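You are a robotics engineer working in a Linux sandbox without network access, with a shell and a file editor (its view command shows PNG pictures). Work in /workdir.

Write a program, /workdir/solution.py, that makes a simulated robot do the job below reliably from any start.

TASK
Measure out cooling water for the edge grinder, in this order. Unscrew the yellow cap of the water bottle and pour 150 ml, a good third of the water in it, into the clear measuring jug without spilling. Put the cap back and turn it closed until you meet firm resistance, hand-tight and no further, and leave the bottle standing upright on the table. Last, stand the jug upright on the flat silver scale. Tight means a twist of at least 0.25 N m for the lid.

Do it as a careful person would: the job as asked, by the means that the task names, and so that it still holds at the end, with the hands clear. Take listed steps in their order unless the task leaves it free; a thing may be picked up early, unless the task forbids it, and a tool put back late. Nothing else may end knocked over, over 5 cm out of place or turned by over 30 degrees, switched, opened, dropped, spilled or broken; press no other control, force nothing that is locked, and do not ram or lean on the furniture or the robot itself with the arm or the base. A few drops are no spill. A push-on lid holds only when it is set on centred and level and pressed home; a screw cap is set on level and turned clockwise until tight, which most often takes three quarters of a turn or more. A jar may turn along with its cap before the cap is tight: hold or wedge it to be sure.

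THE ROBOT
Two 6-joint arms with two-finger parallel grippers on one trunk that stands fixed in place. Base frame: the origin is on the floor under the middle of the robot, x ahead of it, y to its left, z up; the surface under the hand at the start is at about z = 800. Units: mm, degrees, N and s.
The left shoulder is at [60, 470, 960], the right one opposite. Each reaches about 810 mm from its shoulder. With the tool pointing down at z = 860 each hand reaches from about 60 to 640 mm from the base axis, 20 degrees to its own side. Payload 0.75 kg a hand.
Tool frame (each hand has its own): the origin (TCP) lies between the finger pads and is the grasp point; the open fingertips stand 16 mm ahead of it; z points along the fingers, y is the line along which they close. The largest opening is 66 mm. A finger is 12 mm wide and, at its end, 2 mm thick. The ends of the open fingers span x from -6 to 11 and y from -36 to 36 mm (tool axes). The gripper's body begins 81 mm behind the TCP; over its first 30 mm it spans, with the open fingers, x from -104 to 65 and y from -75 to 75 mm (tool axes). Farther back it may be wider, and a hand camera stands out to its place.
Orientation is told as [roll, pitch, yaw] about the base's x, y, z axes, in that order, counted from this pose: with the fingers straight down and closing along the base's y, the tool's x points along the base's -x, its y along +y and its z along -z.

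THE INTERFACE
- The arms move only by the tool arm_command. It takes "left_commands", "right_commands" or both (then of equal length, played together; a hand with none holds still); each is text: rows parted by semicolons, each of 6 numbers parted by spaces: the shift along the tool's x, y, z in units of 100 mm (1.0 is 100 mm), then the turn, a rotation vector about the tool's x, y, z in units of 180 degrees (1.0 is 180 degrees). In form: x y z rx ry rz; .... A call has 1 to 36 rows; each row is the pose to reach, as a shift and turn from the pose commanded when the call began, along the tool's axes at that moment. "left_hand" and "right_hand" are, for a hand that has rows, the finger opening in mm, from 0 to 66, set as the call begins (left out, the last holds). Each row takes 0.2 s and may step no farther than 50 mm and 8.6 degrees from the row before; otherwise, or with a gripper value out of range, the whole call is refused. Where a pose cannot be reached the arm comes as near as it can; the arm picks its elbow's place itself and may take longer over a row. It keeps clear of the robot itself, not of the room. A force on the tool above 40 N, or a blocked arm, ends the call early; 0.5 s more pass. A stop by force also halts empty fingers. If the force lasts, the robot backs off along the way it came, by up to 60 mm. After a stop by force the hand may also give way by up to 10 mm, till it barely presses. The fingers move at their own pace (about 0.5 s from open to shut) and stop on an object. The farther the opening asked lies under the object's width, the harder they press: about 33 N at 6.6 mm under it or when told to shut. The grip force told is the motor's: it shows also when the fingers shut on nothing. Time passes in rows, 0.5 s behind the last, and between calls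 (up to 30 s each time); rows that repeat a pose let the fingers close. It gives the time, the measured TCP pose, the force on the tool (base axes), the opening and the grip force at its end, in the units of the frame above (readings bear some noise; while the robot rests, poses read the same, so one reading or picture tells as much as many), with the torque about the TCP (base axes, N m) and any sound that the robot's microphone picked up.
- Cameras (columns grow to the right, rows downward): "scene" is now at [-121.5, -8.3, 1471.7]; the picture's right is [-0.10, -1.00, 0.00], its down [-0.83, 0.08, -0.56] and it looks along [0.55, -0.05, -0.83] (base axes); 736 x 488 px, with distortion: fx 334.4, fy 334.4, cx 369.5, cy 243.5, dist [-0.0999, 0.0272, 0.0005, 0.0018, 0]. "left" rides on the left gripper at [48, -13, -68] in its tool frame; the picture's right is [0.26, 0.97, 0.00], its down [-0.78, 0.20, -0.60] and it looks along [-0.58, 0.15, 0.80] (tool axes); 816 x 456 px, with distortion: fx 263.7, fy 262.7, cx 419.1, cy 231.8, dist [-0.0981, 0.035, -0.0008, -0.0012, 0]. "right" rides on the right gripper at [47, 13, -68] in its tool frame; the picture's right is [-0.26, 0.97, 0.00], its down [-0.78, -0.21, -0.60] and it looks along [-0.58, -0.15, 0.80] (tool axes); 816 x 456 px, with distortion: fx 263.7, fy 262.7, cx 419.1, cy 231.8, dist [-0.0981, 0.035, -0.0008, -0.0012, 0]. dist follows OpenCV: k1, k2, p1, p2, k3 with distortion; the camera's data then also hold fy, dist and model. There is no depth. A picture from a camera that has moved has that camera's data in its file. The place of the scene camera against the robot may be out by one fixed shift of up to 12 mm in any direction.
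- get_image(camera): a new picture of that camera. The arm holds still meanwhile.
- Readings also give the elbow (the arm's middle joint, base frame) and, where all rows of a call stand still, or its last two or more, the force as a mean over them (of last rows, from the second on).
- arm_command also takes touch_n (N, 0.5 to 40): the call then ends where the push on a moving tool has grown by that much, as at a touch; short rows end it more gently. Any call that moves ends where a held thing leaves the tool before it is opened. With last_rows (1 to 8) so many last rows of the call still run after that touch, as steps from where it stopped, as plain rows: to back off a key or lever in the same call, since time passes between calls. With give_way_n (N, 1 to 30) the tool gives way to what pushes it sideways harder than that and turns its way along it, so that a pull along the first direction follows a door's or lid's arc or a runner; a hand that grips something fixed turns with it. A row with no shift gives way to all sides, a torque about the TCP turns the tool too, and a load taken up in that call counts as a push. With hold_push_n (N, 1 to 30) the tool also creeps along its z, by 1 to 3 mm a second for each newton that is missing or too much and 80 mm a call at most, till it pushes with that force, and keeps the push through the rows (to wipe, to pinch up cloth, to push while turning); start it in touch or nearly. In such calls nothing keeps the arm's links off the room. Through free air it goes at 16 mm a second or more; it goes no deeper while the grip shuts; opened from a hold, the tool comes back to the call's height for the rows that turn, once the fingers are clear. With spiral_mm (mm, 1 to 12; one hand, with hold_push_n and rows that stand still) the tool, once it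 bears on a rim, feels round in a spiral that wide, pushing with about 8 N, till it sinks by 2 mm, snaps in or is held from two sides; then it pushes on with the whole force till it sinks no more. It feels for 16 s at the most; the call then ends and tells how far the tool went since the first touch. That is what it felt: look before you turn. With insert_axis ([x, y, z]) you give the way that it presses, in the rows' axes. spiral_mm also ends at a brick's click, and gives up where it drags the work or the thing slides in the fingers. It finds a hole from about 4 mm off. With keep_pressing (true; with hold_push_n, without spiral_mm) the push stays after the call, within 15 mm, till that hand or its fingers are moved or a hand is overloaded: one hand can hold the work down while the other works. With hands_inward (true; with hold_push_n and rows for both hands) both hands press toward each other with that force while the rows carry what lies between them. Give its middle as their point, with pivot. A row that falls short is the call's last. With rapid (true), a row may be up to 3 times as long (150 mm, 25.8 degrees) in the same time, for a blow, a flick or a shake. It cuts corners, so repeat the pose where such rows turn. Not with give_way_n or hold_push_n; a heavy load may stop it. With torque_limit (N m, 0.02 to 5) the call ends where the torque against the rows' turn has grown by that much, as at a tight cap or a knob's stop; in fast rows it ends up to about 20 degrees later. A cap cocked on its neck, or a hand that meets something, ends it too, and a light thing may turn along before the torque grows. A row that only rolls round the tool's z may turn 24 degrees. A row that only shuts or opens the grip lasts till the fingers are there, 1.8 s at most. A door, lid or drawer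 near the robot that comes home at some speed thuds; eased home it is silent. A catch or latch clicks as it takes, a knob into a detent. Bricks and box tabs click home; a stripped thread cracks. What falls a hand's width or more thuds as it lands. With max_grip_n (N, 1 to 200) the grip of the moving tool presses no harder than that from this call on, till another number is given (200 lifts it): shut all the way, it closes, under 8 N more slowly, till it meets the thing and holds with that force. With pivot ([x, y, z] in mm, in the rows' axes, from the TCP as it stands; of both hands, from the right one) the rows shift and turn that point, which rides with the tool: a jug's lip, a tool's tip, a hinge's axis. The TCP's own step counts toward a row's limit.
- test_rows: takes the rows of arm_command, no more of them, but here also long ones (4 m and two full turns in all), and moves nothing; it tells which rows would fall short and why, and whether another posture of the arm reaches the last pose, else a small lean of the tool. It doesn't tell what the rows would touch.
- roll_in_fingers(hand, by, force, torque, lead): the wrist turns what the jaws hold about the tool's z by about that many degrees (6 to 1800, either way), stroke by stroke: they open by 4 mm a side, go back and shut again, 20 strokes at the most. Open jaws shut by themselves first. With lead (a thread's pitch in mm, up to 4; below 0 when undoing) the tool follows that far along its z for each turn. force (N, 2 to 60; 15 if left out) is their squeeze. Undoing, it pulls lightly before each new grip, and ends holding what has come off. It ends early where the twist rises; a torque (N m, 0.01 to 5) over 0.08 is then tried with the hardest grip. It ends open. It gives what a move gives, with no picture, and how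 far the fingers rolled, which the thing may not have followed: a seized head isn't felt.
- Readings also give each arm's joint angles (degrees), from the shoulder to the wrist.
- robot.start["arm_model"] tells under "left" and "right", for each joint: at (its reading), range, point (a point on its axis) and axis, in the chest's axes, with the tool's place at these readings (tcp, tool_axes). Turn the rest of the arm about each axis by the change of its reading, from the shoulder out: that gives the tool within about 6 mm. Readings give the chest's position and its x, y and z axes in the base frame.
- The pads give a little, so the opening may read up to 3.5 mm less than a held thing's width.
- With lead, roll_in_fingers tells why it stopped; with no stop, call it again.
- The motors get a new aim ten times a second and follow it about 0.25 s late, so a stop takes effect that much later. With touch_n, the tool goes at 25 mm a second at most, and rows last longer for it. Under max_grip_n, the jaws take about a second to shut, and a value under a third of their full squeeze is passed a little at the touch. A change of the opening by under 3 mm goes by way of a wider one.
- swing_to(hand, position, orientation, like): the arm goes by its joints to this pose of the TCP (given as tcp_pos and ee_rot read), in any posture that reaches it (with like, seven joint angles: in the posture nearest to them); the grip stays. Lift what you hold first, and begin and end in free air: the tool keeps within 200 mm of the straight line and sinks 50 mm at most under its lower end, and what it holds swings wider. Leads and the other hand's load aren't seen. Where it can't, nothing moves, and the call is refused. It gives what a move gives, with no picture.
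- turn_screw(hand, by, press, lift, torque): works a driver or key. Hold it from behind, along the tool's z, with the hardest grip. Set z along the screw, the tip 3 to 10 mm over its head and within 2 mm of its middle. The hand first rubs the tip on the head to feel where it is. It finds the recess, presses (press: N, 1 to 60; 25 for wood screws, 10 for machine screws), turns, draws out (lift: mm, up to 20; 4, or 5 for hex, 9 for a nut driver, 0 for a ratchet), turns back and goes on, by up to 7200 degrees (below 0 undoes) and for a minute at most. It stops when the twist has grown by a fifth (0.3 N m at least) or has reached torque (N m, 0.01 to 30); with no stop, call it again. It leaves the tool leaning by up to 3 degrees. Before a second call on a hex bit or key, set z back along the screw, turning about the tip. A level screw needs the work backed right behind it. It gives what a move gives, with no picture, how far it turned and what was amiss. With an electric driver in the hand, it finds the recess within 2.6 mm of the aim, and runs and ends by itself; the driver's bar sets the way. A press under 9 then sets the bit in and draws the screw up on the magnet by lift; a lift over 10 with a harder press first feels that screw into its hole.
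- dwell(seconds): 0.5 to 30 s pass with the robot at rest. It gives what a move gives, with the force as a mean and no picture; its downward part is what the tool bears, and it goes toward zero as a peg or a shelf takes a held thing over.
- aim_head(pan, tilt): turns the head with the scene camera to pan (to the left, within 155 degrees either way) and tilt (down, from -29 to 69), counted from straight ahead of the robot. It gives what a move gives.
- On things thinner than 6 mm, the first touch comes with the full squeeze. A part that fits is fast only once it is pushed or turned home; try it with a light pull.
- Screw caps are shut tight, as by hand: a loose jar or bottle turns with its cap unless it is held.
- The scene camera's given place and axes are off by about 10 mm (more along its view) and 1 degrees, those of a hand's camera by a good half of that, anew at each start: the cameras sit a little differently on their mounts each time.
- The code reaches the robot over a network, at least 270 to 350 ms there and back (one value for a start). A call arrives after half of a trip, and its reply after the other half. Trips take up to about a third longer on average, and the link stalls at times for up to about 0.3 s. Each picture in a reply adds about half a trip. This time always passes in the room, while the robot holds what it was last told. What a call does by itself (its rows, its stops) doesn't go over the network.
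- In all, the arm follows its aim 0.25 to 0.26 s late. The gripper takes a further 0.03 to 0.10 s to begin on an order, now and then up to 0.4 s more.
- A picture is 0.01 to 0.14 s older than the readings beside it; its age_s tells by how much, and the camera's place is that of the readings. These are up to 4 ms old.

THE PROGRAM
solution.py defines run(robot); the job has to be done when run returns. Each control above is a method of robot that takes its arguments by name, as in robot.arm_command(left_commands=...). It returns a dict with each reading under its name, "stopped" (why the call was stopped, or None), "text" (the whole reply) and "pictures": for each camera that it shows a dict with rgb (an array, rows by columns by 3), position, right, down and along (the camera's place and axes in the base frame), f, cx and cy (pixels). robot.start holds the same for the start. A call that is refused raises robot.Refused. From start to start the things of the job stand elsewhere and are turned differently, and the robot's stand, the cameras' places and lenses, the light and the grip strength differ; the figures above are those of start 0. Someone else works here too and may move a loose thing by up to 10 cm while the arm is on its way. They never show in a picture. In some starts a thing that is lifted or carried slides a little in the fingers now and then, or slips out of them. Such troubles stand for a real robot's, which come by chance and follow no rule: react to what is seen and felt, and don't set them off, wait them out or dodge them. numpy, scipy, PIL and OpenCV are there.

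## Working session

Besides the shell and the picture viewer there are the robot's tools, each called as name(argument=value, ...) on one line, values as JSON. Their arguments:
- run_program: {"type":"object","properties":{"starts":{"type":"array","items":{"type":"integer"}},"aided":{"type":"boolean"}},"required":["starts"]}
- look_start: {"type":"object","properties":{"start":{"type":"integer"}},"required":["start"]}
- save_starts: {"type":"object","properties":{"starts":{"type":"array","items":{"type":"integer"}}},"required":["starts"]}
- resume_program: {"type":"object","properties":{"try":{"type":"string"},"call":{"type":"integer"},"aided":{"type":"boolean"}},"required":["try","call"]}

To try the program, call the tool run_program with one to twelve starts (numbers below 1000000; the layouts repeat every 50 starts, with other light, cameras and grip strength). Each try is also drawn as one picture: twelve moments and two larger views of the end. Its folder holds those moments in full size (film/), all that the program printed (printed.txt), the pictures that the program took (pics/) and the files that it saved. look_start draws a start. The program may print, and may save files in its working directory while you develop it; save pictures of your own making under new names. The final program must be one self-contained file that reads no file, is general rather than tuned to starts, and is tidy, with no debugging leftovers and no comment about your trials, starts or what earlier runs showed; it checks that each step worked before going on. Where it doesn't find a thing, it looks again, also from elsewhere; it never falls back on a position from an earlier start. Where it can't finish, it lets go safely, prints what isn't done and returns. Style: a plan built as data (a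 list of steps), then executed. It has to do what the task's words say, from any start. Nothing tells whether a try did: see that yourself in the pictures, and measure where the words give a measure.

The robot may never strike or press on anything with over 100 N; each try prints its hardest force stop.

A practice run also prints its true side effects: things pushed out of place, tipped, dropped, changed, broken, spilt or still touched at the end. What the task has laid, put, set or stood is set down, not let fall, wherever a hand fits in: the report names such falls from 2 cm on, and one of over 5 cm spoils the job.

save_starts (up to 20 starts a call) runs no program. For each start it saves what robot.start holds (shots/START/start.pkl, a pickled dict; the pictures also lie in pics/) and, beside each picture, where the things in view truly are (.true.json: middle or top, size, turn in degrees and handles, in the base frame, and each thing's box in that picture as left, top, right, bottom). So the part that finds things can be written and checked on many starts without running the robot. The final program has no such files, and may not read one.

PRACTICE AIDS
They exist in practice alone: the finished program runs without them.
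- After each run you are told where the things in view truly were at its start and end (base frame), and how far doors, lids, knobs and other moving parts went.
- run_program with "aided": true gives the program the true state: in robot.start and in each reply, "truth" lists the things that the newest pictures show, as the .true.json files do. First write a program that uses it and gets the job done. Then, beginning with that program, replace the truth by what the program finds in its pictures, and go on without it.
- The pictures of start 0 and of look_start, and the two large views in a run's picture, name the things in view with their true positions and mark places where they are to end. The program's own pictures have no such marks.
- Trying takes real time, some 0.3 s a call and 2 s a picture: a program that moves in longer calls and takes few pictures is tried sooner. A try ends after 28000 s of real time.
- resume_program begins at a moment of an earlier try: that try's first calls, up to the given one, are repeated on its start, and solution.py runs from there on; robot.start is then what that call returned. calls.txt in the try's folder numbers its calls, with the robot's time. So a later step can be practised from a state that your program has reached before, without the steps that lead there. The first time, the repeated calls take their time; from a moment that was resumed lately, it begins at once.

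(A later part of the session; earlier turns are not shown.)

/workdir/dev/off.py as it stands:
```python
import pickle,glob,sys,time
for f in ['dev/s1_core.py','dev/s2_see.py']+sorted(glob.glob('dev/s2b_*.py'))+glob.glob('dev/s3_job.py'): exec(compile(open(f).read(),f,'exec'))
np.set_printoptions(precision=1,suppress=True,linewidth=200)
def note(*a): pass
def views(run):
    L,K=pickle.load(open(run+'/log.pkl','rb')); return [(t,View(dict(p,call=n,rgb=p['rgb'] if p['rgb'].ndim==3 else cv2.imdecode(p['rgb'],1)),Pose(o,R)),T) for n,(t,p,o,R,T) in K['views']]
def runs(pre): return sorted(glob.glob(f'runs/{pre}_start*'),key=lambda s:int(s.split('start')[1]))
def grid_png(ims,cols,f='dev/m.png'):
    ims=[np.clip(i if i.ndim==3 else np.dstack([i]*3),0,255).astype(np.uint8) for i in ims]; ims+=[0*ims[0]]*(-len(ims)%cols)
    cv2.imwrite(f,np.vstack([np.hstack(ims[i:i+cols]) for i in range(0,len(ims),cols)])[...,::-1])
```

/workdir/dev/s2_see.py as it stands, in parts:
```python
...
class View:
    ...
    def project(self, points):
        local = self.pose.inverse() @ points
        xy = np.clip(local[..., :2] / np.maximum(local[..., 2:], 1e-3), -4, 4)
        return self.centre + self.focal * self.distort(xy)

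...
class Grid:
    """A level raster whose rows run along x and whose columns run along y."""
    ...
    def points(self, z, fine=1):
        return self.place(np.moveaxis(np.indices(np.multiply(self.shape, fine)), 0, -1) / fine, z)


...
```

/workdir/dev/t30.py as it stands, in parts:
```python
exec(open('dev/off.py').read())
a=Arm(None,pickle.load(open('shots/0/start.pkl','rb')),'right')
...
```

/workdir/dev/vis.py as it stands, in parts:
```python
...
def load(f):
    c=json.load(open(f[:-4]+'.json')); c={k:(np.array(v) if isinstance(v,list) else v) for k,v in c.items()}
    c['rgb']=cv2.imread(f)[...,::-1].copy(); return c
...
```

run_program(starts=[16,10,1], aided=true)

```text
start 16: the program ran to its end; ended at 230 s after 100 calls; force stops 1, the hardest at 40 N; side effects: water is still touched; water/cap is still touched; water does not stay where it was left; picture: runs/013_start16/film.png
truly, at the start (base frame, mm): water bottle middle [479.0, 151.0, 906.0], turned 79.0 degrees; measuring jug middle [459.0, 26.0, 872.0], turned 4.0 degrees; bench scale pan top [408.0, -140.0, 818.0], turned -90.0 degrees; lid middle [479.0, 151.0, 1010.0], turned 79.0 degrees; single glass square middle [258.0, -467.0, 802.0], turned -83.0 degrees; first square of the single glass strip middle [252.0, -297.0, 802.0], turned -91.0 degrees; second square of the single glass strip middle [361.0, -299.0, 802.0], turned -91.0 degrees; third square of the single glass strip middle [470.0, -301.0, 802.0], turned -91.0 degrees; bench scale tare button middle [304.0, -195.0, 819.0], slid to -0.0 (shut 0.0, open 2.0); first square of the left glass strip middle [506.0, -638.0, 802.0], turned -90.0 degrees
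truly, at the end (base frame, mm): water bottle middle [301.0, -220.0, 1012.0], turned 63.0 degrees; measuring jug middle [438.0, -132.0, 890.0], turned 13.0 degrees; bench scale pan top [408.0, -140.0, 818.0], turned -90.0 degrees; lid middle [370.0, -315.0, 1030.0], turned -126.0 degrees; bench scale tare button middle [304.0, -195.0, 819.0], slid to -0.0 (shut 0.0, open 2.0); first square of the single glass strip middle [252.0, -297.0, 802.0], turned -91.0 degrees; second square of the single glass strip middle [361.0, -299.0, 802.0], turned -91.0 degrees; bench scale middle [390.0, -140.0, 809.0], turned -90.0 degrees; third square of the single glass strip middle [470.0, -301.0, 802.0], turned -91.0 degrees; single glass square middle [258.0, -467.0, 802.0], turned -83.0 degrees; fourth square of the single glass strip middle [579.0, -302.0, 802.0], turned -91.0 degrees; fifth square of the single glass strip middle [688.0, -304.0, 802.0], turned -91.0 degrees; first square of the left glass strip middle [506.0, -638.0, 802.0], turned -90.0 degrees
truly, parts that move: bench scale tare button slides from 0 (shut) to 2 (open) mm: -0 at the start, -0 to -0 on the way, -0 at the end
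5 [480.3 146.6 799.3] moved [ 1.6 -1.6 -0.7] share 0.96 1
[68 139]   jug at [2.1 1.5 0. ] 30.0 score 7.52
[69 139]   yellow 5 [476.7 148.6 799.3] moved [-3.6  2.  -0. ] share 0.48 1
[72 150] grip left [485.7 141.1 902.6] err [ 0.3 -0.7  2.6] [-0.3 -0.2 -0.1] q [ 38.  34. 122.   0. -66.   0.] F [ 2.4 -2.   0.7] [-0.25, -0.26, -0.01] w 55.4 32.2
[73 150]   label [ 3.5  0.7  1.4 -0.   0.7 -0.7] share 0.77
[73 150]   TRUE water bottle [479.0, 151.0, 906.0] 79.0 0 [800.0, 1013.0]
[74 154] == unscrew the cap
[74 154] carry 1093.66 25.48
[77 164]   label [ 2.9  0.8  1.7 -0.   0.  -0.6] share 0.87
[77 164] station left [ 272.6 -149.2  998.6] err [ 0.2  0.  -5. ] [0.5 0.1 0. ] q [ 71.  33.  93.   0. -37.  -1.] F [-0.7 -2.1 -7.4] [-0.08, -0.01, 0.02] w 55.4 32.9
[77 164]   TRUE water bottle [273.0, -140.0, 1000.0] 45.0 1 [893.0, 1107.0]
[80 171]   yellow 5 [ 269.5 -142.5  894.9] moved [-1.5 -1.6 -2.5] share 0.96 1
[82 178]   yellow 5 [ 269.3 -143.9  898.5] moved [-0.6 -1.2  2.7] share 0.52 2
[82 178] neck shift [-2.1 -2.9  0.3] axis [-0.4  0.5 57.3]
[84 184] cap right [ 267.4 -141.9 1112.4] err [-0.3 -0.   0.5] [ 0.3 -0.3  0.2] q [ 58.   7.  72.  -1. 102. 160.] F [-5.1 -8.1 -3.3] [0.34, -0.37, -0.04] w 30.1 33.1
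[87 196] unscrewed right [ 267.5 -141.4 1116. ] err [-0.3  0.4  1.4] [ 0.5 -0.1  0.1] q [  58.    7.   71.   -0.  102. -160.] F [-1.2  0.5 -1.6] [-0.02, -0.04, -0.04] w 30.1 33.2
[87 196] seat [ -0.3  -0.1 216.1]
[90 202]   yellow 3 [ -0.5   0.2 214. ] moved [-0.5 -0.2  1. ] share 0.88 1
[90 202]   TRUE lid [271.0, -139.0, 1159.0] 5.0 1 [1152.0, 1166.0]
[92 215] == pour 150 ml into the jug
[92 215] watch 40 330 -85 [ 363.8 -320.6 1031.1]
[94 219] pour way (1, 15, 12) 13.75
[94 219] carry 1030.2 41.72
[96 223]   label [ 2.9  0.7  1.7  0.  -0.2 -0.6] share 0.78
[97 229]    > arm_command ['stopped in row 16 (left hand): the force on the tool passed its limit at 40 N (the readings are from after the stop); the commanded pose is now the measured one']
Stopped: the left arm was stopped (stopped in row 16 (left hand): the force on the tool passed its limit at 40 N (the readings are from after the stop); the commanded pose is now the measured one). Not done: pour 150 ml into the jug; screw the cap back on; stand the bottle on the table.
[100 229]   TRUE water bottle [301.0, -220.0, 1012.0] 63.0 26 [897.0, 1127.0]
[100 229]   TRUE lid [370.0, -315.0, 1030.0] -126.0 42 [1010.0, 1049.0]
[100 229]   TRUE measuring jug [438.0, -132.0, 890.0] 13.0 0 [818.0, 963.0]
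cpu 17

start 10: the program ran to its end; ended at 216 s after 107 calls; force stops 0; side effects: water is still touched; picture: runs/013_start10/film.png
truly, at the start (base frame, mm): water bottle middle [343.0, 173.0, 906.0], turned 21.0 degrees; measuring jug middle [596.0, 97.0, 872.0], turned -16.0 degrees; bench scale pan top [408.0, -90.0, 818.0], turned -90.0 degrees; lid middle [343.0, 173.0, 1010.0], turned 21.0 degrees; single glass square middle [258.0, -417.0, 802.0], turned -83.0 degrees; first square of the single glass strip middle [252.0, -247.0, 802.0], turned -91.0 degrees; second square of the single glass strip middle [361.0, -249.0, 802.0], turned -91.0 degrees; first square of the left glass strip middle [506.0, -588.0, 802.0], turned -90.0 degrees; top square of the stack middle [625.0, 416.0, 973.0], turned -89.0 degrees; stacked glass square middle [627.0, 415.0, 968.0], turned -90.0 degrees; stacked glass square middle [624.0, 417.0, 963.0], turned -90.0 degrees; stacked glass square middle [624.0, 416.0, 958.0], turned -90.0 degrees; stacked glass square middle [624.0, 414.0, 953.0], turned -89.0 degrees; stacked glass square middle [624.0, 415.0, 948.0], turned -89.0 degrees
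truly, at the end (base frame, mm): water bottle middle [345.0, 176.0, 920.0], turned 21.0 degrees; measuring jug middle [425.0, -116.0, 890.0], turned -23.0 degrees; bench scale pan top [408.0, -90.0, 818.0], turned -90.0 degrees; lid middle [346.0, 177.0, 1024.0], turned 21.0 degrees; bench scale middle [390.0, -90.0, 809.0], turned -90.0 degrees; bench scale tare button middle [304.0, -145.0, 819.0], slid to -0.0 (shut 0.0, open 2.0); stacked glass square middle [620.0, 415.0, 899.0], turned -89.0 degrees; stacked glass square middle [622.0, 415.0, 923.0], turned -89.0 degrees; stacked glass square middle [620.0, 416.0, 904.0], turned -89.0 degrees; stacked glass square middle [622.0, 415.0, 909.0], turned -90.0 degrees; stacked glass square middle [621.0, 415.0, 894.0], turned -89.0 degrees; stacked glass square middle [620.0, 416.0, 889.0], turned -89.0 degrees; stacked glass square middle [621.0, 416.0, 919.0], turned -88.0 degrees; stacked glass square middle [622.0, 416.0, 914.0], turned -90.0 degrees; stacked glass square middle [622.0, 415.0, 938.0], turned -89.0 degrees; stacked glass square middle [623.0, 416.0, 933.0], turned -89.0 degrees
truly, parts that move: bench scale tare button slides from 0 (shut) to 2 (open) mm: -0 at the start, -0 to -0 on the way, -0 at the end
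[52. 44. 54.  5. 42. -2.] F [ 3.1 -5.4 -2.6] [-0.07, -0.33, 0.04] w 4.5 33.2
[49 100]   TRUE measuring jug [426.0, -114.0, 897.0] -28.0 7 [815.0, 980.0]
[50 103] put2 left [463.4 -73.3 942.4] err [0.9 0.1 3.1] [-0.3 -0.   0.3] q [52. 44. 54.  5. 42. -1.] F [-10.8  12.8  -4.5] [-0.39, -0.15, 0.04] w 4.5 33.7
[51 103]   TRUE measuring jug [427.0, -114.0, 897.0] -27.0 7 [814.0, 979.0]
[58 120]   jug (25, 35) [ 414.5 -110.1  963.3] -24.0 score 13.66
[60 124]   jug (0, 45) [ 414.5 -109.5  963.3] -24.0 score 17.0
[60 124]   TRUE measuring jug [425.0, -116.0, 890.0] -23.0 0 [818.0, 963.0]
[61 129] == take the bottle
[62 129]   yellow 5 [348.3 173.6 800. ] moved [ 0.3  0.2 -0. ] share 1.0 1
[62 129] side 0.0 187.37
[64 133]   yellow 5 [348.5 170.8 800. ] moved [ 0.1 -2.7  0. ] share 0.96 1
[68 140]   jug at [0. 0. 0.] -21.0 score 7.87
[69 140]   yellow 5 [347.3 171.4 800.7] moved [-1.1  0.6  0.7] share 0.4 1
[72 149]   yellow 5 [348.4 173.7 800. ] moved [ 0.3  0.3 -0. ] share 1.0 1
[72 149] side 0.0 187.44
[74 153]   yellow 5 [348.5 170.8 800.2] moved [ 0.1 -2.9  0.2] share 1.0 1
[78 160]   jug at [0. 0. 0.] -21.0 score 7.75
[79 160]   yellow 5 [345.9 171.8 799.7] moved [-2.5  1.  -0.5] share 0.4 1
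[82 169]   yellow 5 [348.4 173.6 800. ] moved [ 0.3  0.2 -0. ] share 1.0 1
[82 169] side 0.0 187.38
[84 173]   yellow 5 [348.6 171.  800.1] moved [ 0.2 -2.6  0.1] share 0.96 1
[88 180]   jug at [ 0.  -0.6  0. ] -24.0 score 8.06
[89 180]   yellow 5 [347.  171.3 800.5] moved [-1.5  0.3  0.3] share 0.38 1
[92 189]   yellow 5 [348.4 173.6 800. ] moved [ 0.3  0.2 -0. ] share 1.0 1
[92 189] side 0.0 187.35
[94 193]   yellow 5 [348.5 171.  800.5] moved [ 0.1 -2.6  0.5] share 1.0 1
[98 200]   jug at [0. 0. 0.] -21.0 score 8.42
[99 200]   yellow 5 [352.  170.5 802.5] moved [ 3.5 -0.5  2. ] share 0.5 1
[102 210] grip left [358.9 161.3 899.7] err [-0.8 -1.3 -0.3] [-0.   0.1 -0.2] q [ 46.  28. 145.  -0. -83.   0.] F [-1.8 -0.6 -0.2] [-0.03, 0.01, 0.11] w 54.0 33.1
[103 210]   label [-0.7  3.  -4.6 -0.  -3.3  0.1] share 0.68
[103 210]   TRUE water bottle [345.0, 175.0, 907.0] 21.0 1 [800.0, 1014.0]
Stopped: the bottle could not be taken. Not done: take the bottle; unscrew the cap; pour 150 ml into the jug; screw the cap back on; stand the bottle on the table.
[107 214]   TRUE water bottle [345.0, 176.0, 920.0] 21.0 1 [813.0, 1027.0]
[107 214]   TRUE lid [346.0, 177.0, 1024.0] 21.0 1 [1017.0, 1031.0]
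[107 214]   TRUE measuring jug [425.0, -116.0, 890.0] -23.0 0 [818.0, 963.0]
cpu 18

start 1: the program ran to its end; ended at 353 s after 168 calls; force stops 0; side effects: water is still touched; water/cap is still touched; picture: runs/013_start1/film.png
truly, at the start (base frame, mm): water bottle middle [362.0, 245.0, 906.0], turned -38.0 degrees; measuring jug middle [611.0, 102.0, 872.0], turned -26.0 degrees; bench scale pan top [458.0, -90.0, 818.0], turned -90.0 degrees; lid middle [362.0, 245.0, 1010.0], turned -38.0 degrees; single glass square middle [308.0, -417.0, 802.0], turned -83.0 degrees; first square of the single glass strip middle [302.0, -247.0, 802.0], turned -91.0 degrees; second square of the single glass strip middle [411.0, -249.0, 802.0], turned -91.0 degrees
truly, at the end (base frame, mm): water bottle middle [274.0, -127.0, 1013.0], turned -80.0 degrees; measuring jug middle [474.0, -103.0, 890.0], turned -20.0 degrees; lid middle [276.0, -134.0, 1179.0], turned -118.0 degrees; bench scale tare button middle [354.0, -145.0, 819.0], slid to -0.0 (shut 0.0, open 2.0); first square of the single glass strip middle [302.0, -247.0, 802.0], turned -91.0 degrees; bench scale middle [440.0, -90.0, 809.0], turned -90.0 degrees; second square of the single glass strip middle [411.0, -249.0, 802.0], turned -91.0 degrees; third square of the single glass strip middle [520.0, -251.0, 802.0], turned -91.0 degrees; single glass square middle [308.0, -417.0, 802.0], turned -83.0 degrees; fourth square of the single glass strip middle [629.0, -252.0, 802.0], turned -91.0 degrees
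truly, parts that move: bench scale tare button slides from 0 (shut) to 2 (open) mm: -0 at the start, -0 to -0 on the way, -0 at the end
43] tilt 76.77 76.4 [ 0.5  0.1 -3.9]
[108 246] tilt 76.77 76.4 [ 0.4  0.1 -2.9]
[110 251] tilt 76.77 76.41 [ 0.2  0.2 -2. ]
[111 251]   label [ 4.3  1.2 -0.9 -0.   0.5 -0.3] share 0.73
[112 251]   TRUE water bottle [347.0, -150.0, 999.0] -66.0 77 [943.0, 1056.0]
[114 256] tilt 78.55 78.25 [ 0.5  0.  -4.5]
[116 259] tilt 78.63 78.34 [ 0.4 -0.5 -3.7]
[118 264] tilt 78.72 78.42 [-0.1 -0.6 -2.4]
[119 264]   label [ 4.2  1.2 -0.8 -0.   0.4 -0.2] share 0.73
[120 264]   TRUE water bottle [346.0, -151.0, 1001.0] -66.0 79 [948.0, 1054.0]
[122 269] tilt 80.88 80.64 [-0.3 -0.6 -1.6]
[124 272] tilt 80.88 80.64 [-0.3 -0.4 -1.3]
[126 277] tilt 80.8 80.55 [-0.  -0.2 -0.7]
[127 277]   label [ 4.5  1.2 -1.  -0.   0.8 -0.4] share 0.73
[128 277]   TRUE water bottle [346.0, -151.0, 1004.0] -66.0 81 [955.0, 1054.0]
[130 282] tilt 82.73 82.36 [ 0.2  0.4 -3.4]
[132 285] tilt 82.73 82.36 [ 0.4  0.  -2.6]
[134 290] tilt 82.73 82.36 [ 0.1 -0.3 -0.8]
[135 290]   label [ 4.4  1.2 -1.  -0.   0.7 -0.3] share 0.77
[136 290]   TRUE water bottle [346.0, -151.0, 1007.0] -66.0 83 [961.0, 1053.0]
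[138 295] tilt 84.78 84.48 [ 0.1 -0.4 -1.3]
[140 298] tilt 84.78 84.48 [ 0.2 -0.4 -1. ]
[142 303] tilt 84.78 84.48 [ 0.4 -0.4 -0.2]
[143 303]   label [ 4.3  1.2 -0.9 -0.   0.5 -0.2] share 0.73
[144 303]   TRUE water bottle [346.0, -151.0, 1009.0] -66.0 85 [966.0, 1052.0]
[146 308] tilt 86.84 86.61 [ 0.2 -0.4 -0.5]
[148 310] tilt 86.84 86.61 [ 0.3 -0.5 -0. ]
[150 316] tilt 86.84 86.61 [ 0.2 -0.5  0.8]
[151 316]   label [ 4.2  1.2 -0.9 -0.   0.4 -0.2] share 0.77
[152 316]   TRUE water bottle [346.0, -151.0, 1014.0] -66.0 87 [975.0, 1053.0]
[157 332] == screw the cap back on
[157 332] carry 1031.57 72.55
[159 335]   label [ 8.3 -5.1  0.2 -0.   2.6 -1. ] share 0.38
[160 338] station left [ 277.5 -148.  1006.8] err [-0.6  0.3 -2.1] [ 0.2  0.  -0.2] q [ 70.  33.  93.  -1. -39.   0.] F [-1.5  4.1 -6. ] [-0.45, -0.14, -0.01] w 52.8 32.1
[160 338]   TRUE water bottle [273.0, -127.0, 1010.0] -80.0 6 [900.0, 1120.0]
[163 344]   yellow 2 [ 278.  -137.9  935.2] moved [ 6.3  4.7 28.6] share 0.65 1
[165 351]   yellow 2 [ 279.8 -135.5  951.3] moved [ 1.3  2.8 15. ] share 0.28 2
Stopped: the bottle's neck is not to be seen. Not done: screw the cap back on; stand the bottle on the table.
[168 351]   TRUE water bottle [274.0, -127.0, 1013.0] -80.0 6 [902.0, 1123.0]
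[168 351]   TRUE lid [276.0, -134.0, 1179.0] -118.0 3 [1172.0, 1187.0]
[168 351]   TRUE measuring jug [474.0, -103.0, 890.0] -20.0 0 [818.0, 963.0]
cpu 26
```

```bash
cd /workdir; for s in 16 10 1; do echo ==== $s; sed -n '1,/== take the bottle/p' runs/013_start$s/printed.txt | cut -c1-200; done; sed -n '/== take the bottle/,/tilt 76/p' runs/013_start1/printed.txt | cut -c1-200
```

```text
==== 16
[0 0] == find the things
[31 65] calib [ 5.6 -9.6 -7.3  0.  -0.3 -1.1] [ 1.4  0.1  0.1 -2.  -0.9  0.7 -0.6 -0.4  0.6  0.  -0.2  0. ] [-0.5 -0.2  0.6  0.5  1.4 -0.3 -0.8 -0.1  0.8  0.1 -0.1  0. ] rms 0.64 8
[31 65]   scale 0.81 0.75
[32 65]   yellow 5 [478.8 148.2 800. ] moved [-0.1 -0.2 -0. ] share 1.0 1
[32 65] found [478.8 148.2 800. ] [440.9  24.  800. ] 6.0 20.92 [ 385.  -141.9  818. ] 458
[32 65] == stand the jug on the scale
[34 65]   jug at [0.6 0.  0. ] 3.0 score 10.18
[35 65]   scale 0.8 0.74
[35 65] leg ('right', 60, 1, 0, 0, array([ 402.9, -142.5,  818. ]))
[40 78]   jug at [0.6 0.  0. ] 3.0 score 9.84
[42 86] pinch right [402.8  62.8 929. ] err [0.4 0.6 3.7] [ 0.4 -0.2  0.2] q [58. 40. 61. -5. 50.  2.] F [-4.8 -6.2  0.5] [0.39, -0.19, 0.03] w 2.9 33.1
[43 86]   TRUE measuring jug [471.0, 40.0, 877.0] 21.0 4 [798.0, 956.0]
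[44 91] lifted right [403.4  62.7 974.7] err [1.  0.5 3.4] [ 0.5 -0.  -0.2] q [58. 38. 54. -5. 57.  2.] F [ 8.  11.1  1. ] [0.01, 0.17, 0.02] w 2.9 33.3
[45 91]   TRUE measuring jug [471.0, 40.0, 923.0] 20.0 4 [844.0, 1001.0]
[46 96] over right [370.5 -97.9 972.7] err [-0.1  1.1  1.4] [ 0.3 -0.3 -0.2] q [ 52.   8. 102.  -9.  40.   8.] F [ 2.8  4.  -1.3] [0.0, 0.24, -0.02] w 2.9 33.0
[47 96]   TRUE measuring jug [435.0, -130.0, 922.0] 12.0 4 [843.0, 1001.0]
[48 100] put right [371.2 -97.9 945.1] err [0.6 1.  1.8] [ 0.3 -0.3 -0.3] q [ 52.  10. 105.  -9.  35.   9.] F [ 4.4  4.5 -1. ] [-0.15, 0.39, -0.07] w 2.9 33.1
[49 100]   TRUE measuring jug [436.0, -130.0, 894.0] 12.0 4 [816.0, 973.0]
[50 103] put2 right [371.3 -97.4 944.8] err [0.8 1.5 5.5] [ 0.5 -0.5 -0. ] q [ 52.  10. 105.  -9.  35.   9.] F [2.5 2.3 2.3] [0.32, -0.14, 0.09] w 2.9 33.0
[51 103]   TRUE measuring jug [437.0, -129.0, 894.0] 12.0 4 [815.0, 973.0]
[58 120]   jug (25, 35) [ 418.4 -137.1  963.3] 15.0 score 12.75
[60 124]   jug (0, 45) [ 418.4 -137.1  963.3] 12.0 score 16.18
[60 124]   TRUE measuring jug [438.0, -132.0, 890.0] 13.0 0 [818.0, 963.0]
[61 128] == take the bottle
==== 10
[0 0] == find the things
[31 63] calib [-11.4  -4.1  13.3   0.3  -0.6  -1.2] [ 0.5  0.2 -0.2 -0.6 -1.7 -4.   0.2  0.4 -0.1  0.2 -0.4 -0. ] [-1.7 -0.3  0.   3.5  0.6  0.9 -0.1 -0.4  0.2  0.1 -0.2  0. ] rms 0.54 8
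[31 63]   scale 0.83 0.76
[32 63]   yellow 5 [348.4 173.5 800. ] moved [ 0.3  0.2 -0. ] share 1.0 1
[32 63] found [348.4 173.5 800. ] [587.  100.5 800. ] -15.0 23.72 [393.2 -92.3 818. ] 472
[32 63] == stand the jug on the scale
[34 63]   jug at [0. 0. 0.] -15.0 score 10.26
[35 63]   scale 0.81 0.74
[35 63] leg ('left', 50, 1, 0, 0, array([411. , -93.1, 818. ]))
[40 77]   jug at [-0.6 -0.6  0. ] -15.0 score 9.24
[42 84] pinch left [625.8 139.4 925.1] err [-0.9  0.6 -0.2] [ 0.2 -0.1  0.1] q [29. 39. 65.  6. 36. -3.] F [-6.   3.9  0. ] [0.16, 0.12, -0.11] w 5.0 33.0
[43 84]   TRUE measuring jug [606.0, 91.0, 878.0] -6.0 6 [797.0, 959.0]
[44 88] lifted left [627.8 137.8 977.6] err [ 1.1 -0.9  6.3] [-0.3 -0.7 -0.2] q [29. 37. 59.  5. 43. -2.] F [ 9.8 -5.6  3. ] [0.37, 0.28, -0.04] w 4.5 32.8
[45 88]   TRUE measuring jug [609.0, 89.0, 931.0] -5.0 7 [847.0, 1014.0]
[46 96] over left [462.7 -73.3 974.7] err [0.2 0.1 3.4] [-0.1 -0.5 -0.2] q [52. 43. 50.  5. 47. -1.] F [ 4.2 -5.9 -0.7] [0.49, 0.19, -0.05] w 4.5 33.5
[47 96]   TRUE measuring jug [427.0, -113.0, 928.0] -28.0 7 [846.0, 1011.0]
[48 100] put left [462.5 -73.9 943.3] err [-0.  -0.5  0. ] [ 0.1 -0.3 -0.3] q [52. 44. 54.  5. 42. -2.] F [ 3.1 -5.4 -2.6] [-0.07, -0.33, 0.04] w 4.5 33.2
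[49 100]   TRUE measuring jug [426.0, -114.0, 897.0] -28.0 7 [815.0, 980.0]
[50 103] put2 left [463.4 -73.3 942.4] err [0.9 0.1 3.1] [-0.3 -0.   0.3] q [52. 44. 54.  5. 42. -1.] F [-10.8  12.8  -4.5] [-0.39, -0.15, 0.04] w 4.5 33.7
[51 103]   TRUE measuring jug [427.0, -114.0, 897.0] -27.0 7 [814.0, 979.0]
[58 120]   jug (25, 35) [ 414.5 -110.1  963.3] -24.0 score 13.66
[60 124]   jug (0, 45) [ 414.5 -109.5  963.3] -24.0 score 17.0
[60 124]   TRUE measuring jug [425.0, -116.0, 890.0] -23.0 0 [818.0, 963.0]
[61 129] == take the bottle
==== 1
[0 0] == find the things
[31 62] calib [ -8.8 -11.9  16.7  -0.    0.6  -0.4] [ 1.   0.5 -0.5 -1.8 -0.4  1.3 -0.1 -0.  -0.2  0.1  0.1 -0. ] [ 0.8  0.1  0.  -3.3  0.5  0.8  0.1  0.3 -0.2  0.1 -0.  -0. ] rms 0.49 8
[31 62]   scale 0.79 0.73
[32 62]   yellow 5 [365.9 244.6 800. ] moved [ 0.4 -0.1 -0. ] share 1.0 1
[32 62] found [365.9 244.6 800. ] [600.5 106.5 800. ] -27.0 21.75 [439.1 -94.8 818. ] 445
[32 62] == stand the jug on the scale
[34 62]   jug at [-0.6  0.   0. ] -27.0 score 7.39
[35 62]   scale 0.77 0.71
[35 62] leg ('left', 42, 1, 0, 25, array([456.7, -95.6, 818. ]))
[40 76]   jug at [-1.5 -0.6  0. ] -27.0 score 6.87
[42 83] pinch left [641.6 144.9 924.4] err [-0.5  0.8 -0.9] [ 0.3 -0.2  0. ] q [28. 39. 70.  7. 23. -4.] F [ 3.1 -0.5 -0.7] [0.03, 0.1, -0.03] w 9.5 32.7
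[43 83]   TRUE measuring jug [615.0, 104.0, 874.0] -24.0 2 [799.0, 950.0]
[44 87] lifted left [643.  143.2 976.9] err [ 0.9 -0.9  5.6] [-0.1 -0.7 -0.3] q [28. 36. 65.  7. 30. -3.] F [ 8.8 -4.8 -0.5] [0.15, -0.12, -0.02] w 9.1 32.9
[45 87]   TRUE measuring jug [618.0, 101.0, 929.0] -24.0 4 [850.0, 1008.0]
[46 94] over left [496.6 -55.2 976.9] err [0.9 0.  5.6] [-0.  -0.5 -0.2] q [ 56.  43.  53. -30.  43.  47.] F [ 0.7 -1.1 -2.1] [0.37, 0.02, 0.15] w 9.1 33.2
[47 94]   TRUE measuring jug [476.0, -101.0, 930.0] -20.0 4 [851.0, 1008.0]
[48 98] put left [496.7 -55.8 943.6] err [ 1.1 -0.5  0.3] [ 0.3 -0.3 -0.3] q [ 56.  45.  56. -33.  39.  51.] F [ 1.9 -2.7 -3.9] [-0.13, -0.23, -0.15] w 9.1 33.1
[49 98]   TRUE measuring jug [476.0, -101.0, 896.0] -20.0 4 [818.0, 974.0]
[50 101] put2 left [495.8 -55.7 941.4] err [ 0.2 -0.4  2.1] [ 0.2 -0.1 -0.3] q [ 56.  45.  56. -33.  39.  51.] F [-1.8  0.7 -1.2] [0.26, 0.12, 0.14] w 9.1 33.2
[51 101]   TRUE measuring jug [476.0, -101.0, 894.0] -20.0 4 [816.0, 973.0]
[58 118]   jug (25, 35) [ 459.5 -101.1  963.3] -21.0 score 11.23
[58 118]   TRUE measuring jug [474.0, -103.0, 890.0] -20.0 0 [818.0, 963.0]
[59 123] == take the bottle
[59 123] == take the bottle
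[60 123]   yellow 5 [365.9 244.6 800. ] moved [ 0.5 -0.2 -0. ] share 1.0 1
[60 123] side 0.0 211.83
[62 126]   yellow 5 [364.8 243.  802.2] moved [-1.1 -1.6  2.2] share 1.0 1
[66 133]   jug at [-108.    0.    0.] -132.0 score 6.96
[68 138]   jug (25, 35) [ 460.4 -100.8  963.3] -21.0 score 11.36
[70 142]   yellow 5 [363.6 243.3 801.7] moved [-1.2  0.4 -0.5] share 0.73 1
[73 151] grip left [372.6 236.4 901. ] err [ 0.1 -0.4  1. ] [ 0.  -0.3  0.1] q [ 37.  27. 153.   1. -90.  -0.] F [-0.9  1.3 -0.1] [0.1, 0.02, -0.09] w 55.5 32.8
[74 151]   label [ 4.   1.5 -0.6  0.  -0.2 -0.3] share 0.8
[74 151]   TRUE water bottle [362.0, 245.0, 907.0] -38.0 0 [800.0, 1013.0]
[75 155] == unscrew the cap
[75 155] carry 1003.99 38.66
[77 163]   label [ 4.5  1.4 -0.8 -0.   0.4 -0.5] share 0.85
[77 163] station left [ 272.5 -149.9 1005.9] err [0.1 1.6 1.9] [-0.2 -0.1  0.1] q [ 71.  33.  93.   0. -36.  -1.] F [-1.5  8.4 -3. ] [0.29, 0.05, -0.06] w 55.5 32.9
[77 163]   TRUE water bottle [272.0, -137.0, 1012.0] -72.0 0 [906.0, 1119.0]
[80 170]   yellow 5 [ 272.  -141.1  909.8] moved [ 2.4 -2.4  6.9] share 0.92 1
[82 176]   yellow 5 [ 272.1 -141.8  910.7] moved [-0.2 -0.4  0.7] share 0.86 2
[82 176] neck shift [ 2.2 -2.8  7.6] axis [ 0.1 -0.1 57.3]
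[88 188] cap right [ 272.9 -141.7 1123.7] err [ 0.6  0.4 -0.1] [ 0.1 -0.2 -0.1] q [ 57.   8.  68.   0. 104. 161.] F [ 0.5 -0.6  0.3] [0.43, -0.02, 0.06] w 30.0 33.5
[91 201] unscrewed right [ 272.4 -142.5 1127. ] err [ 0.1 -0.4  0.5] [ 0.1 -0.2 -0.2] q [  57.    8.   67.    0.  105. -159.] F [1.2 1.7 1.6] [-0.37, 0.1, -0.02] w 30.0 32.9
[91 201] seat [  0.8   0.7 216. ]
[94 206]   yellow 3 [ -0.5   0.8 212. ] moved [-0.5  0.4 -1. ] share 0.83 1
[94 206]   TRUE lid [271.0, -138.0, 1171.0] -114.0 0 [1165.0, 1178.0]
[96 218] == pour 150 ml into the jug
[96 218] watch 40 330 -85 [ 426.8 -266.  1024. ]
[98 223] pour way (1, 0, 12) 16.44
[98 223] carry 1031.83 72.55
[100 226]   label [ 3.2  1.5 -0.4  0.  -0.9 -0. ] share 0.82
[103 237]   label [ 4.5  1.1 -1.  -0.   0.8 -0.4] share 0.7
[106 243] tilt 76.77 76.4 [ 0.5  0.1 -3.9]
```

```bash
cd /workdir && cat > dev/t32.py <<'E'
exec(open('dev/off.py').read())
V=views('runs/013_start1')
ims=[]
for t,v,T in V:
    c=v.picture['call']
    if t=='right' and 97<c<157:
        u=v.project(np.array([354.,-90,818])).astype(int)
        g=Grid((330,-135),(380,-45),0.4); px=v.project(g.points(818)).astype(np.float32)
        im=cv2.remap(v.rgb,px[...,0],px[...,1],cv2.INTER_CUBIC)[::-1,::-1].copy()
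        cv2.putText(im,str(c),(2,14),0,0.5,(255,255,0),1); ims.append(im)
grid_png(ims,6)
E
python3 dev/t32.py
```

```text
(no output)
```

View /workdir/dev/m.png

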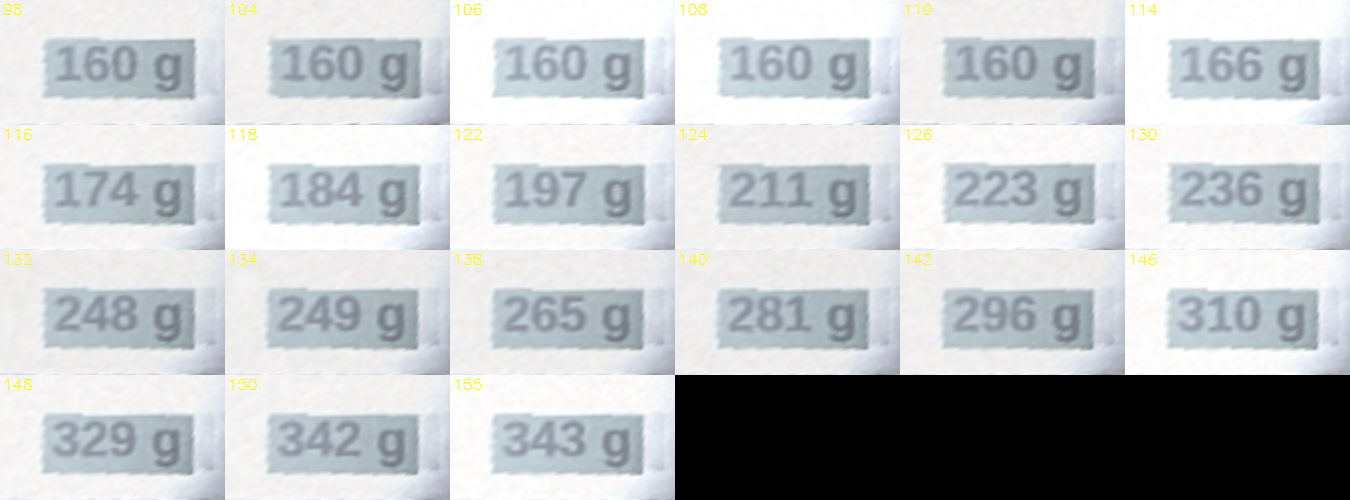

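```bash
cd /workdir
python3 - <<'E'
import pickle
L,K=pickle.load(open('runs/013_start16/log.pkl','rb'))
for i in (94,96): print(L[i]['name'],L[i]['text'])
E
cat > dev/t33.py <<'E'
exec(open('dev/off.py').read())
def pick(run,calls): return [v for t,v,T in views(run) if v.picture['call'] in calls]
def fit(im): 
    o=np.zeros((488,816,3),np.uint8); o[:im.shape[0],:im.shape[1]]=im; return o
grid_png([fit(v.rgb) for v in pick('runs/013_start16',(98,))+pick('runs/013_start1',(138,143,159))+pick('runs/013_start10',(69,))+pick('runs/013_start1',(163,))],2)
E
python3 dev/t33.py
```

```text
arm_command clock: 223.2
left_tcp_pos: [303.3, -232.2, 1034.3]
left_ee_rot: [-22.7, -89.4, -31.6]
left_contact_force: [-3.7, 16.5, -2.6]
left_mean force: [-4.94, 19.0, -2.97]
left_moment: [0.09, -0.02, -0.19]
left_gripper_width: 55.4
left_finger_force: 32.6
left_joint angles: [76.8, 48.7, 0.0, 56.1, 59.4, -26.4, -56.1]
left_elbow: [120.0, 212.1, 1113.0]
right_tcp_pos: [369.9, -319.2, 1032.5]
right_ee_rot: [-1.9, -41.3, 95.7]
right_contact_force: [0.3, 0.9, -1.2]
right_mean force: [-1.09, 0.64, -1.62]
right_moment: [-0.16, -0.12, -0.13]
right_gripper_width: 30.1
right_finger_force: 33.0
right_joint angles: [3.4, -5.9, 0.0, 111.8, 42.5, 77.8, -102.4]
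right_elbow: [88.0, -468.1, 1265.1]
left joints allow a turn about the tool's z of: [120.0, -230.0]
chest position: [-0.1, -0.1, 959.9]
chest axes: [[1.0, 0.0, 0.0], [0.0, 1.0, 0.0], [0.0, 0.0, 1.0]]
head pan, tilt: [3.1, 46.9]
arm_command clock: 228.7
left_tcp_pos: [316.6, -224.0, 1010.1]
left_ee_rot: [-84.5, -62.5, 30.4]
left_contact_force: [0.7, 0.5, -1.0]
left_moment: [-0.14, -0.26, 0.19]
left_gripper_width: 55.4
left_finger_force: 33.1
left_joint angles: [75.1, 48.7, 0.0, 59.6, 54.2, -25.4, -23.0]
left_elbow: [128.1, 213.9, 1113.0]
right_tcp_pos: [370.0, -319.3, 1032.7]
right_ee_rot: [-1.9, -41.4, 95.7]
right_contact_force: [-1.3, 0.5, -0.5]
right_moment: [-0.15, -0.07, -0.06]
right_gripper_width: 30.1
right_finger_force: 33.1
right_joint angles: [3.4, -5.9, 0.0, 111.7, 42.5, 77.8, -102.4]
right_elbow: [88.0, -468.1, 1265.1]
left joints allow a turn about the tool's z of: [150.0, -190.0]
chest position: [-0.1, -0.1, 959.9]
chest axes: [[1.0, 0.0, 0.0], [0.0, 1.0, 0.0], [0.0, 0.0, 1.0]]
head pan, tilt: [3.1, 46.9]
stops so far: 1, the hardest at 40 N
stopped in row 16 (left hand): the force on the tool passed its limit at 40 N (the readings are from after the stop); the commanded pose is now the measured one
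```

View /workdir/dev/m.png

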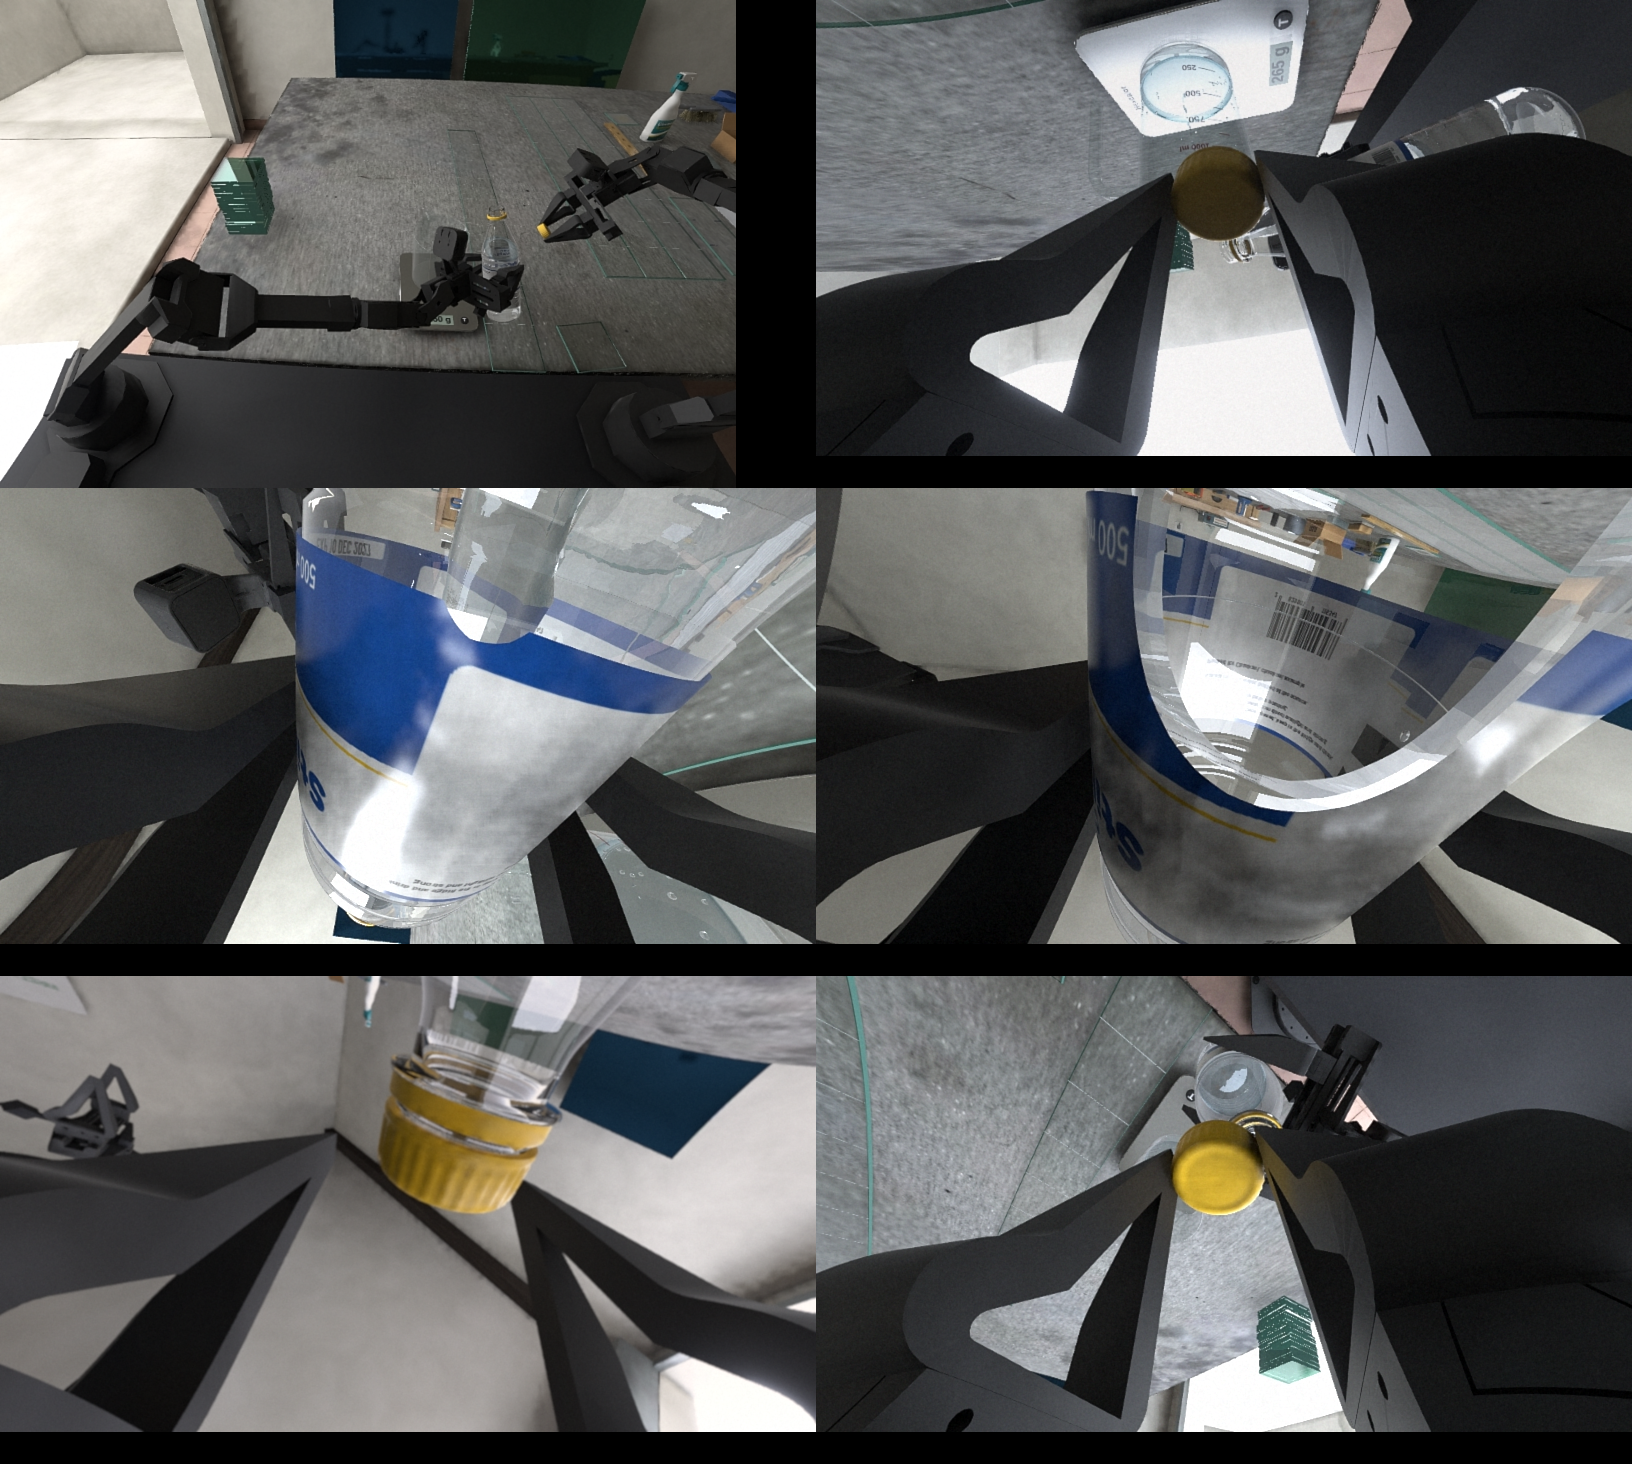

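```bash
cd /workdir && python3 - <<'E'
import pickle
for r in ('013_start1','011_start0'):
    L,K=pickle.load(open(f'runs/{r}/log.pkl','rb')); last=None
    for i,l in enumerate(L):
        s=l['state']; w=(s['left_gripper_width'],s['right_gripper_width'])
        if last is None or max(abs(w[0]-last[0]),abs(w[1]-last[1]))>0.15: print(r,i+1,l['name'],[k for k in l['kw']],s['clock'],w,s['left_finger_force'],s['left_joint angles'][-1]); last=w
E
sed -n 150,162p runs/013_start1/calls.txt | cut -c1-150; ls runs/013_start1 runs/013_start1/film
```

```text
013_start1 1 swing_to ['hand', 'position', 'orientation', 'like'] 1.9 (66.1, 66.1) 0.0 -2.1
013_start1 36 arm_command ['left_commands', 'left_hand'] 72.3 (39.9, 66.1) 0.0 -3.6
013_start1 42 arm_command ['left_commands', 'left_hand'] 82.7 (9.5, 66.1) 32.7 -5.6
013_start1 44 arm_command ['left_commands'] 87.0 (9.1, 66.1) 32.9 -4.8
013_start1 52 arm_command ['left_commands', 'left_hand'] 103.8 (40.3, 66.1) 0.1 49.8
013_start1 61 arm_command ['left_commands', 'left_hand'] 126.0 (66.1, 66.1) 0.2 -1.3
013_start1 73 arm_command ['left_commands', 'left_hand'] 151.1 (55.5, 66.1) 32.8 -1.5
013_start1 78 arm_command ['right_commands', 'right_hand'] 167.9 (55.5, 52.1) 32.8 -2.1
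013_start1 88 arm_command ['right_commands', 'right_hand'] 188.2 (55.5, 30.0) 32.8 -2.1
013_start1 95 arm_command ['right_commands'] 215.0 (55.5, 29.6) 33.6 -2.3
013_start1 153 arm_command ['left_commands'] 325.9 (52.8, 29.6) 31.8 -9.1
011_start0 1 swing_to ['hand', 'position', 'orientation', 'like'] 1.9 (66.0, 66.0) 0.0 -2.3
011_start0 33 arm_command ['left_commands', 'left_hand'] 81.0 (54.7, 66.0) 32.8 0.7
011_start0 40 arm_command ['right_commands', 'right_hand'] 101.9 (54.7, 52.1) 33.3 0.6
011_start0 49 arm_command ['right_commands', 'right_hand'] 121.2 (54.7, 30.0) 33.1 0.7
011_start0 57 arm_command ['right_commands'] 149.7 (54.7, 29.8) 32.4 0.6
011_start0 126 arm_command ['right_commands'] 731.2 (54.5, 29.8) 32.1 1.5
011_start0 150 arm_command ['right_commands', 'right_hand'] 779.6 (54.5, 51.8) 32.3 1.5
011_start0 154 arm_command ['left_commands'] 800.3 (53.3, 51.8) 27.6 0.9
011_start0 159 arm_command ['left_commands', 'left_hand'] 810.1 (66.0, 51.8) 0.1 1.1
011_start0 170 arm_command ['right_commands', 'right_hand'] 845.6 (66.0, 39.8) 0.1 0.4
011_start0 173 arm_command ['right_commands', 'right_hand'] 853.6 (66.0, 3.8) 0.1 0.4
011_start0 184 arm_command ['right_commands', 'right_hand'] 874.4 (66.0, 39.8) 0.0 0.5
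150 316.1 s get_image
151 316.5 s get_image
152 317.8 s get_image
153 325.9 s arm_command
154 327.1 s arm_command
155 327.4 s get_image
156 327.9 s get_image
157 332.2 s arm_command
158 334.8 s arm_command
159 335.1 s get_image
160 337.9 s arm_command
161 342.3 s arm_command
162 344.1 s arm_command
runs/013_start1:
calls.txt
film
film.png
log.pkl
pics
printed.txt
solution.py

runs/013_start1/film:
00_0s.png
01_16s.png
02_51s.png
03_66s.png
04_76s.png
05_101s.png
06_130s.png
07_151s.png
08_199s.png
09_253s.png
10_328s.png
11_353s.png
```

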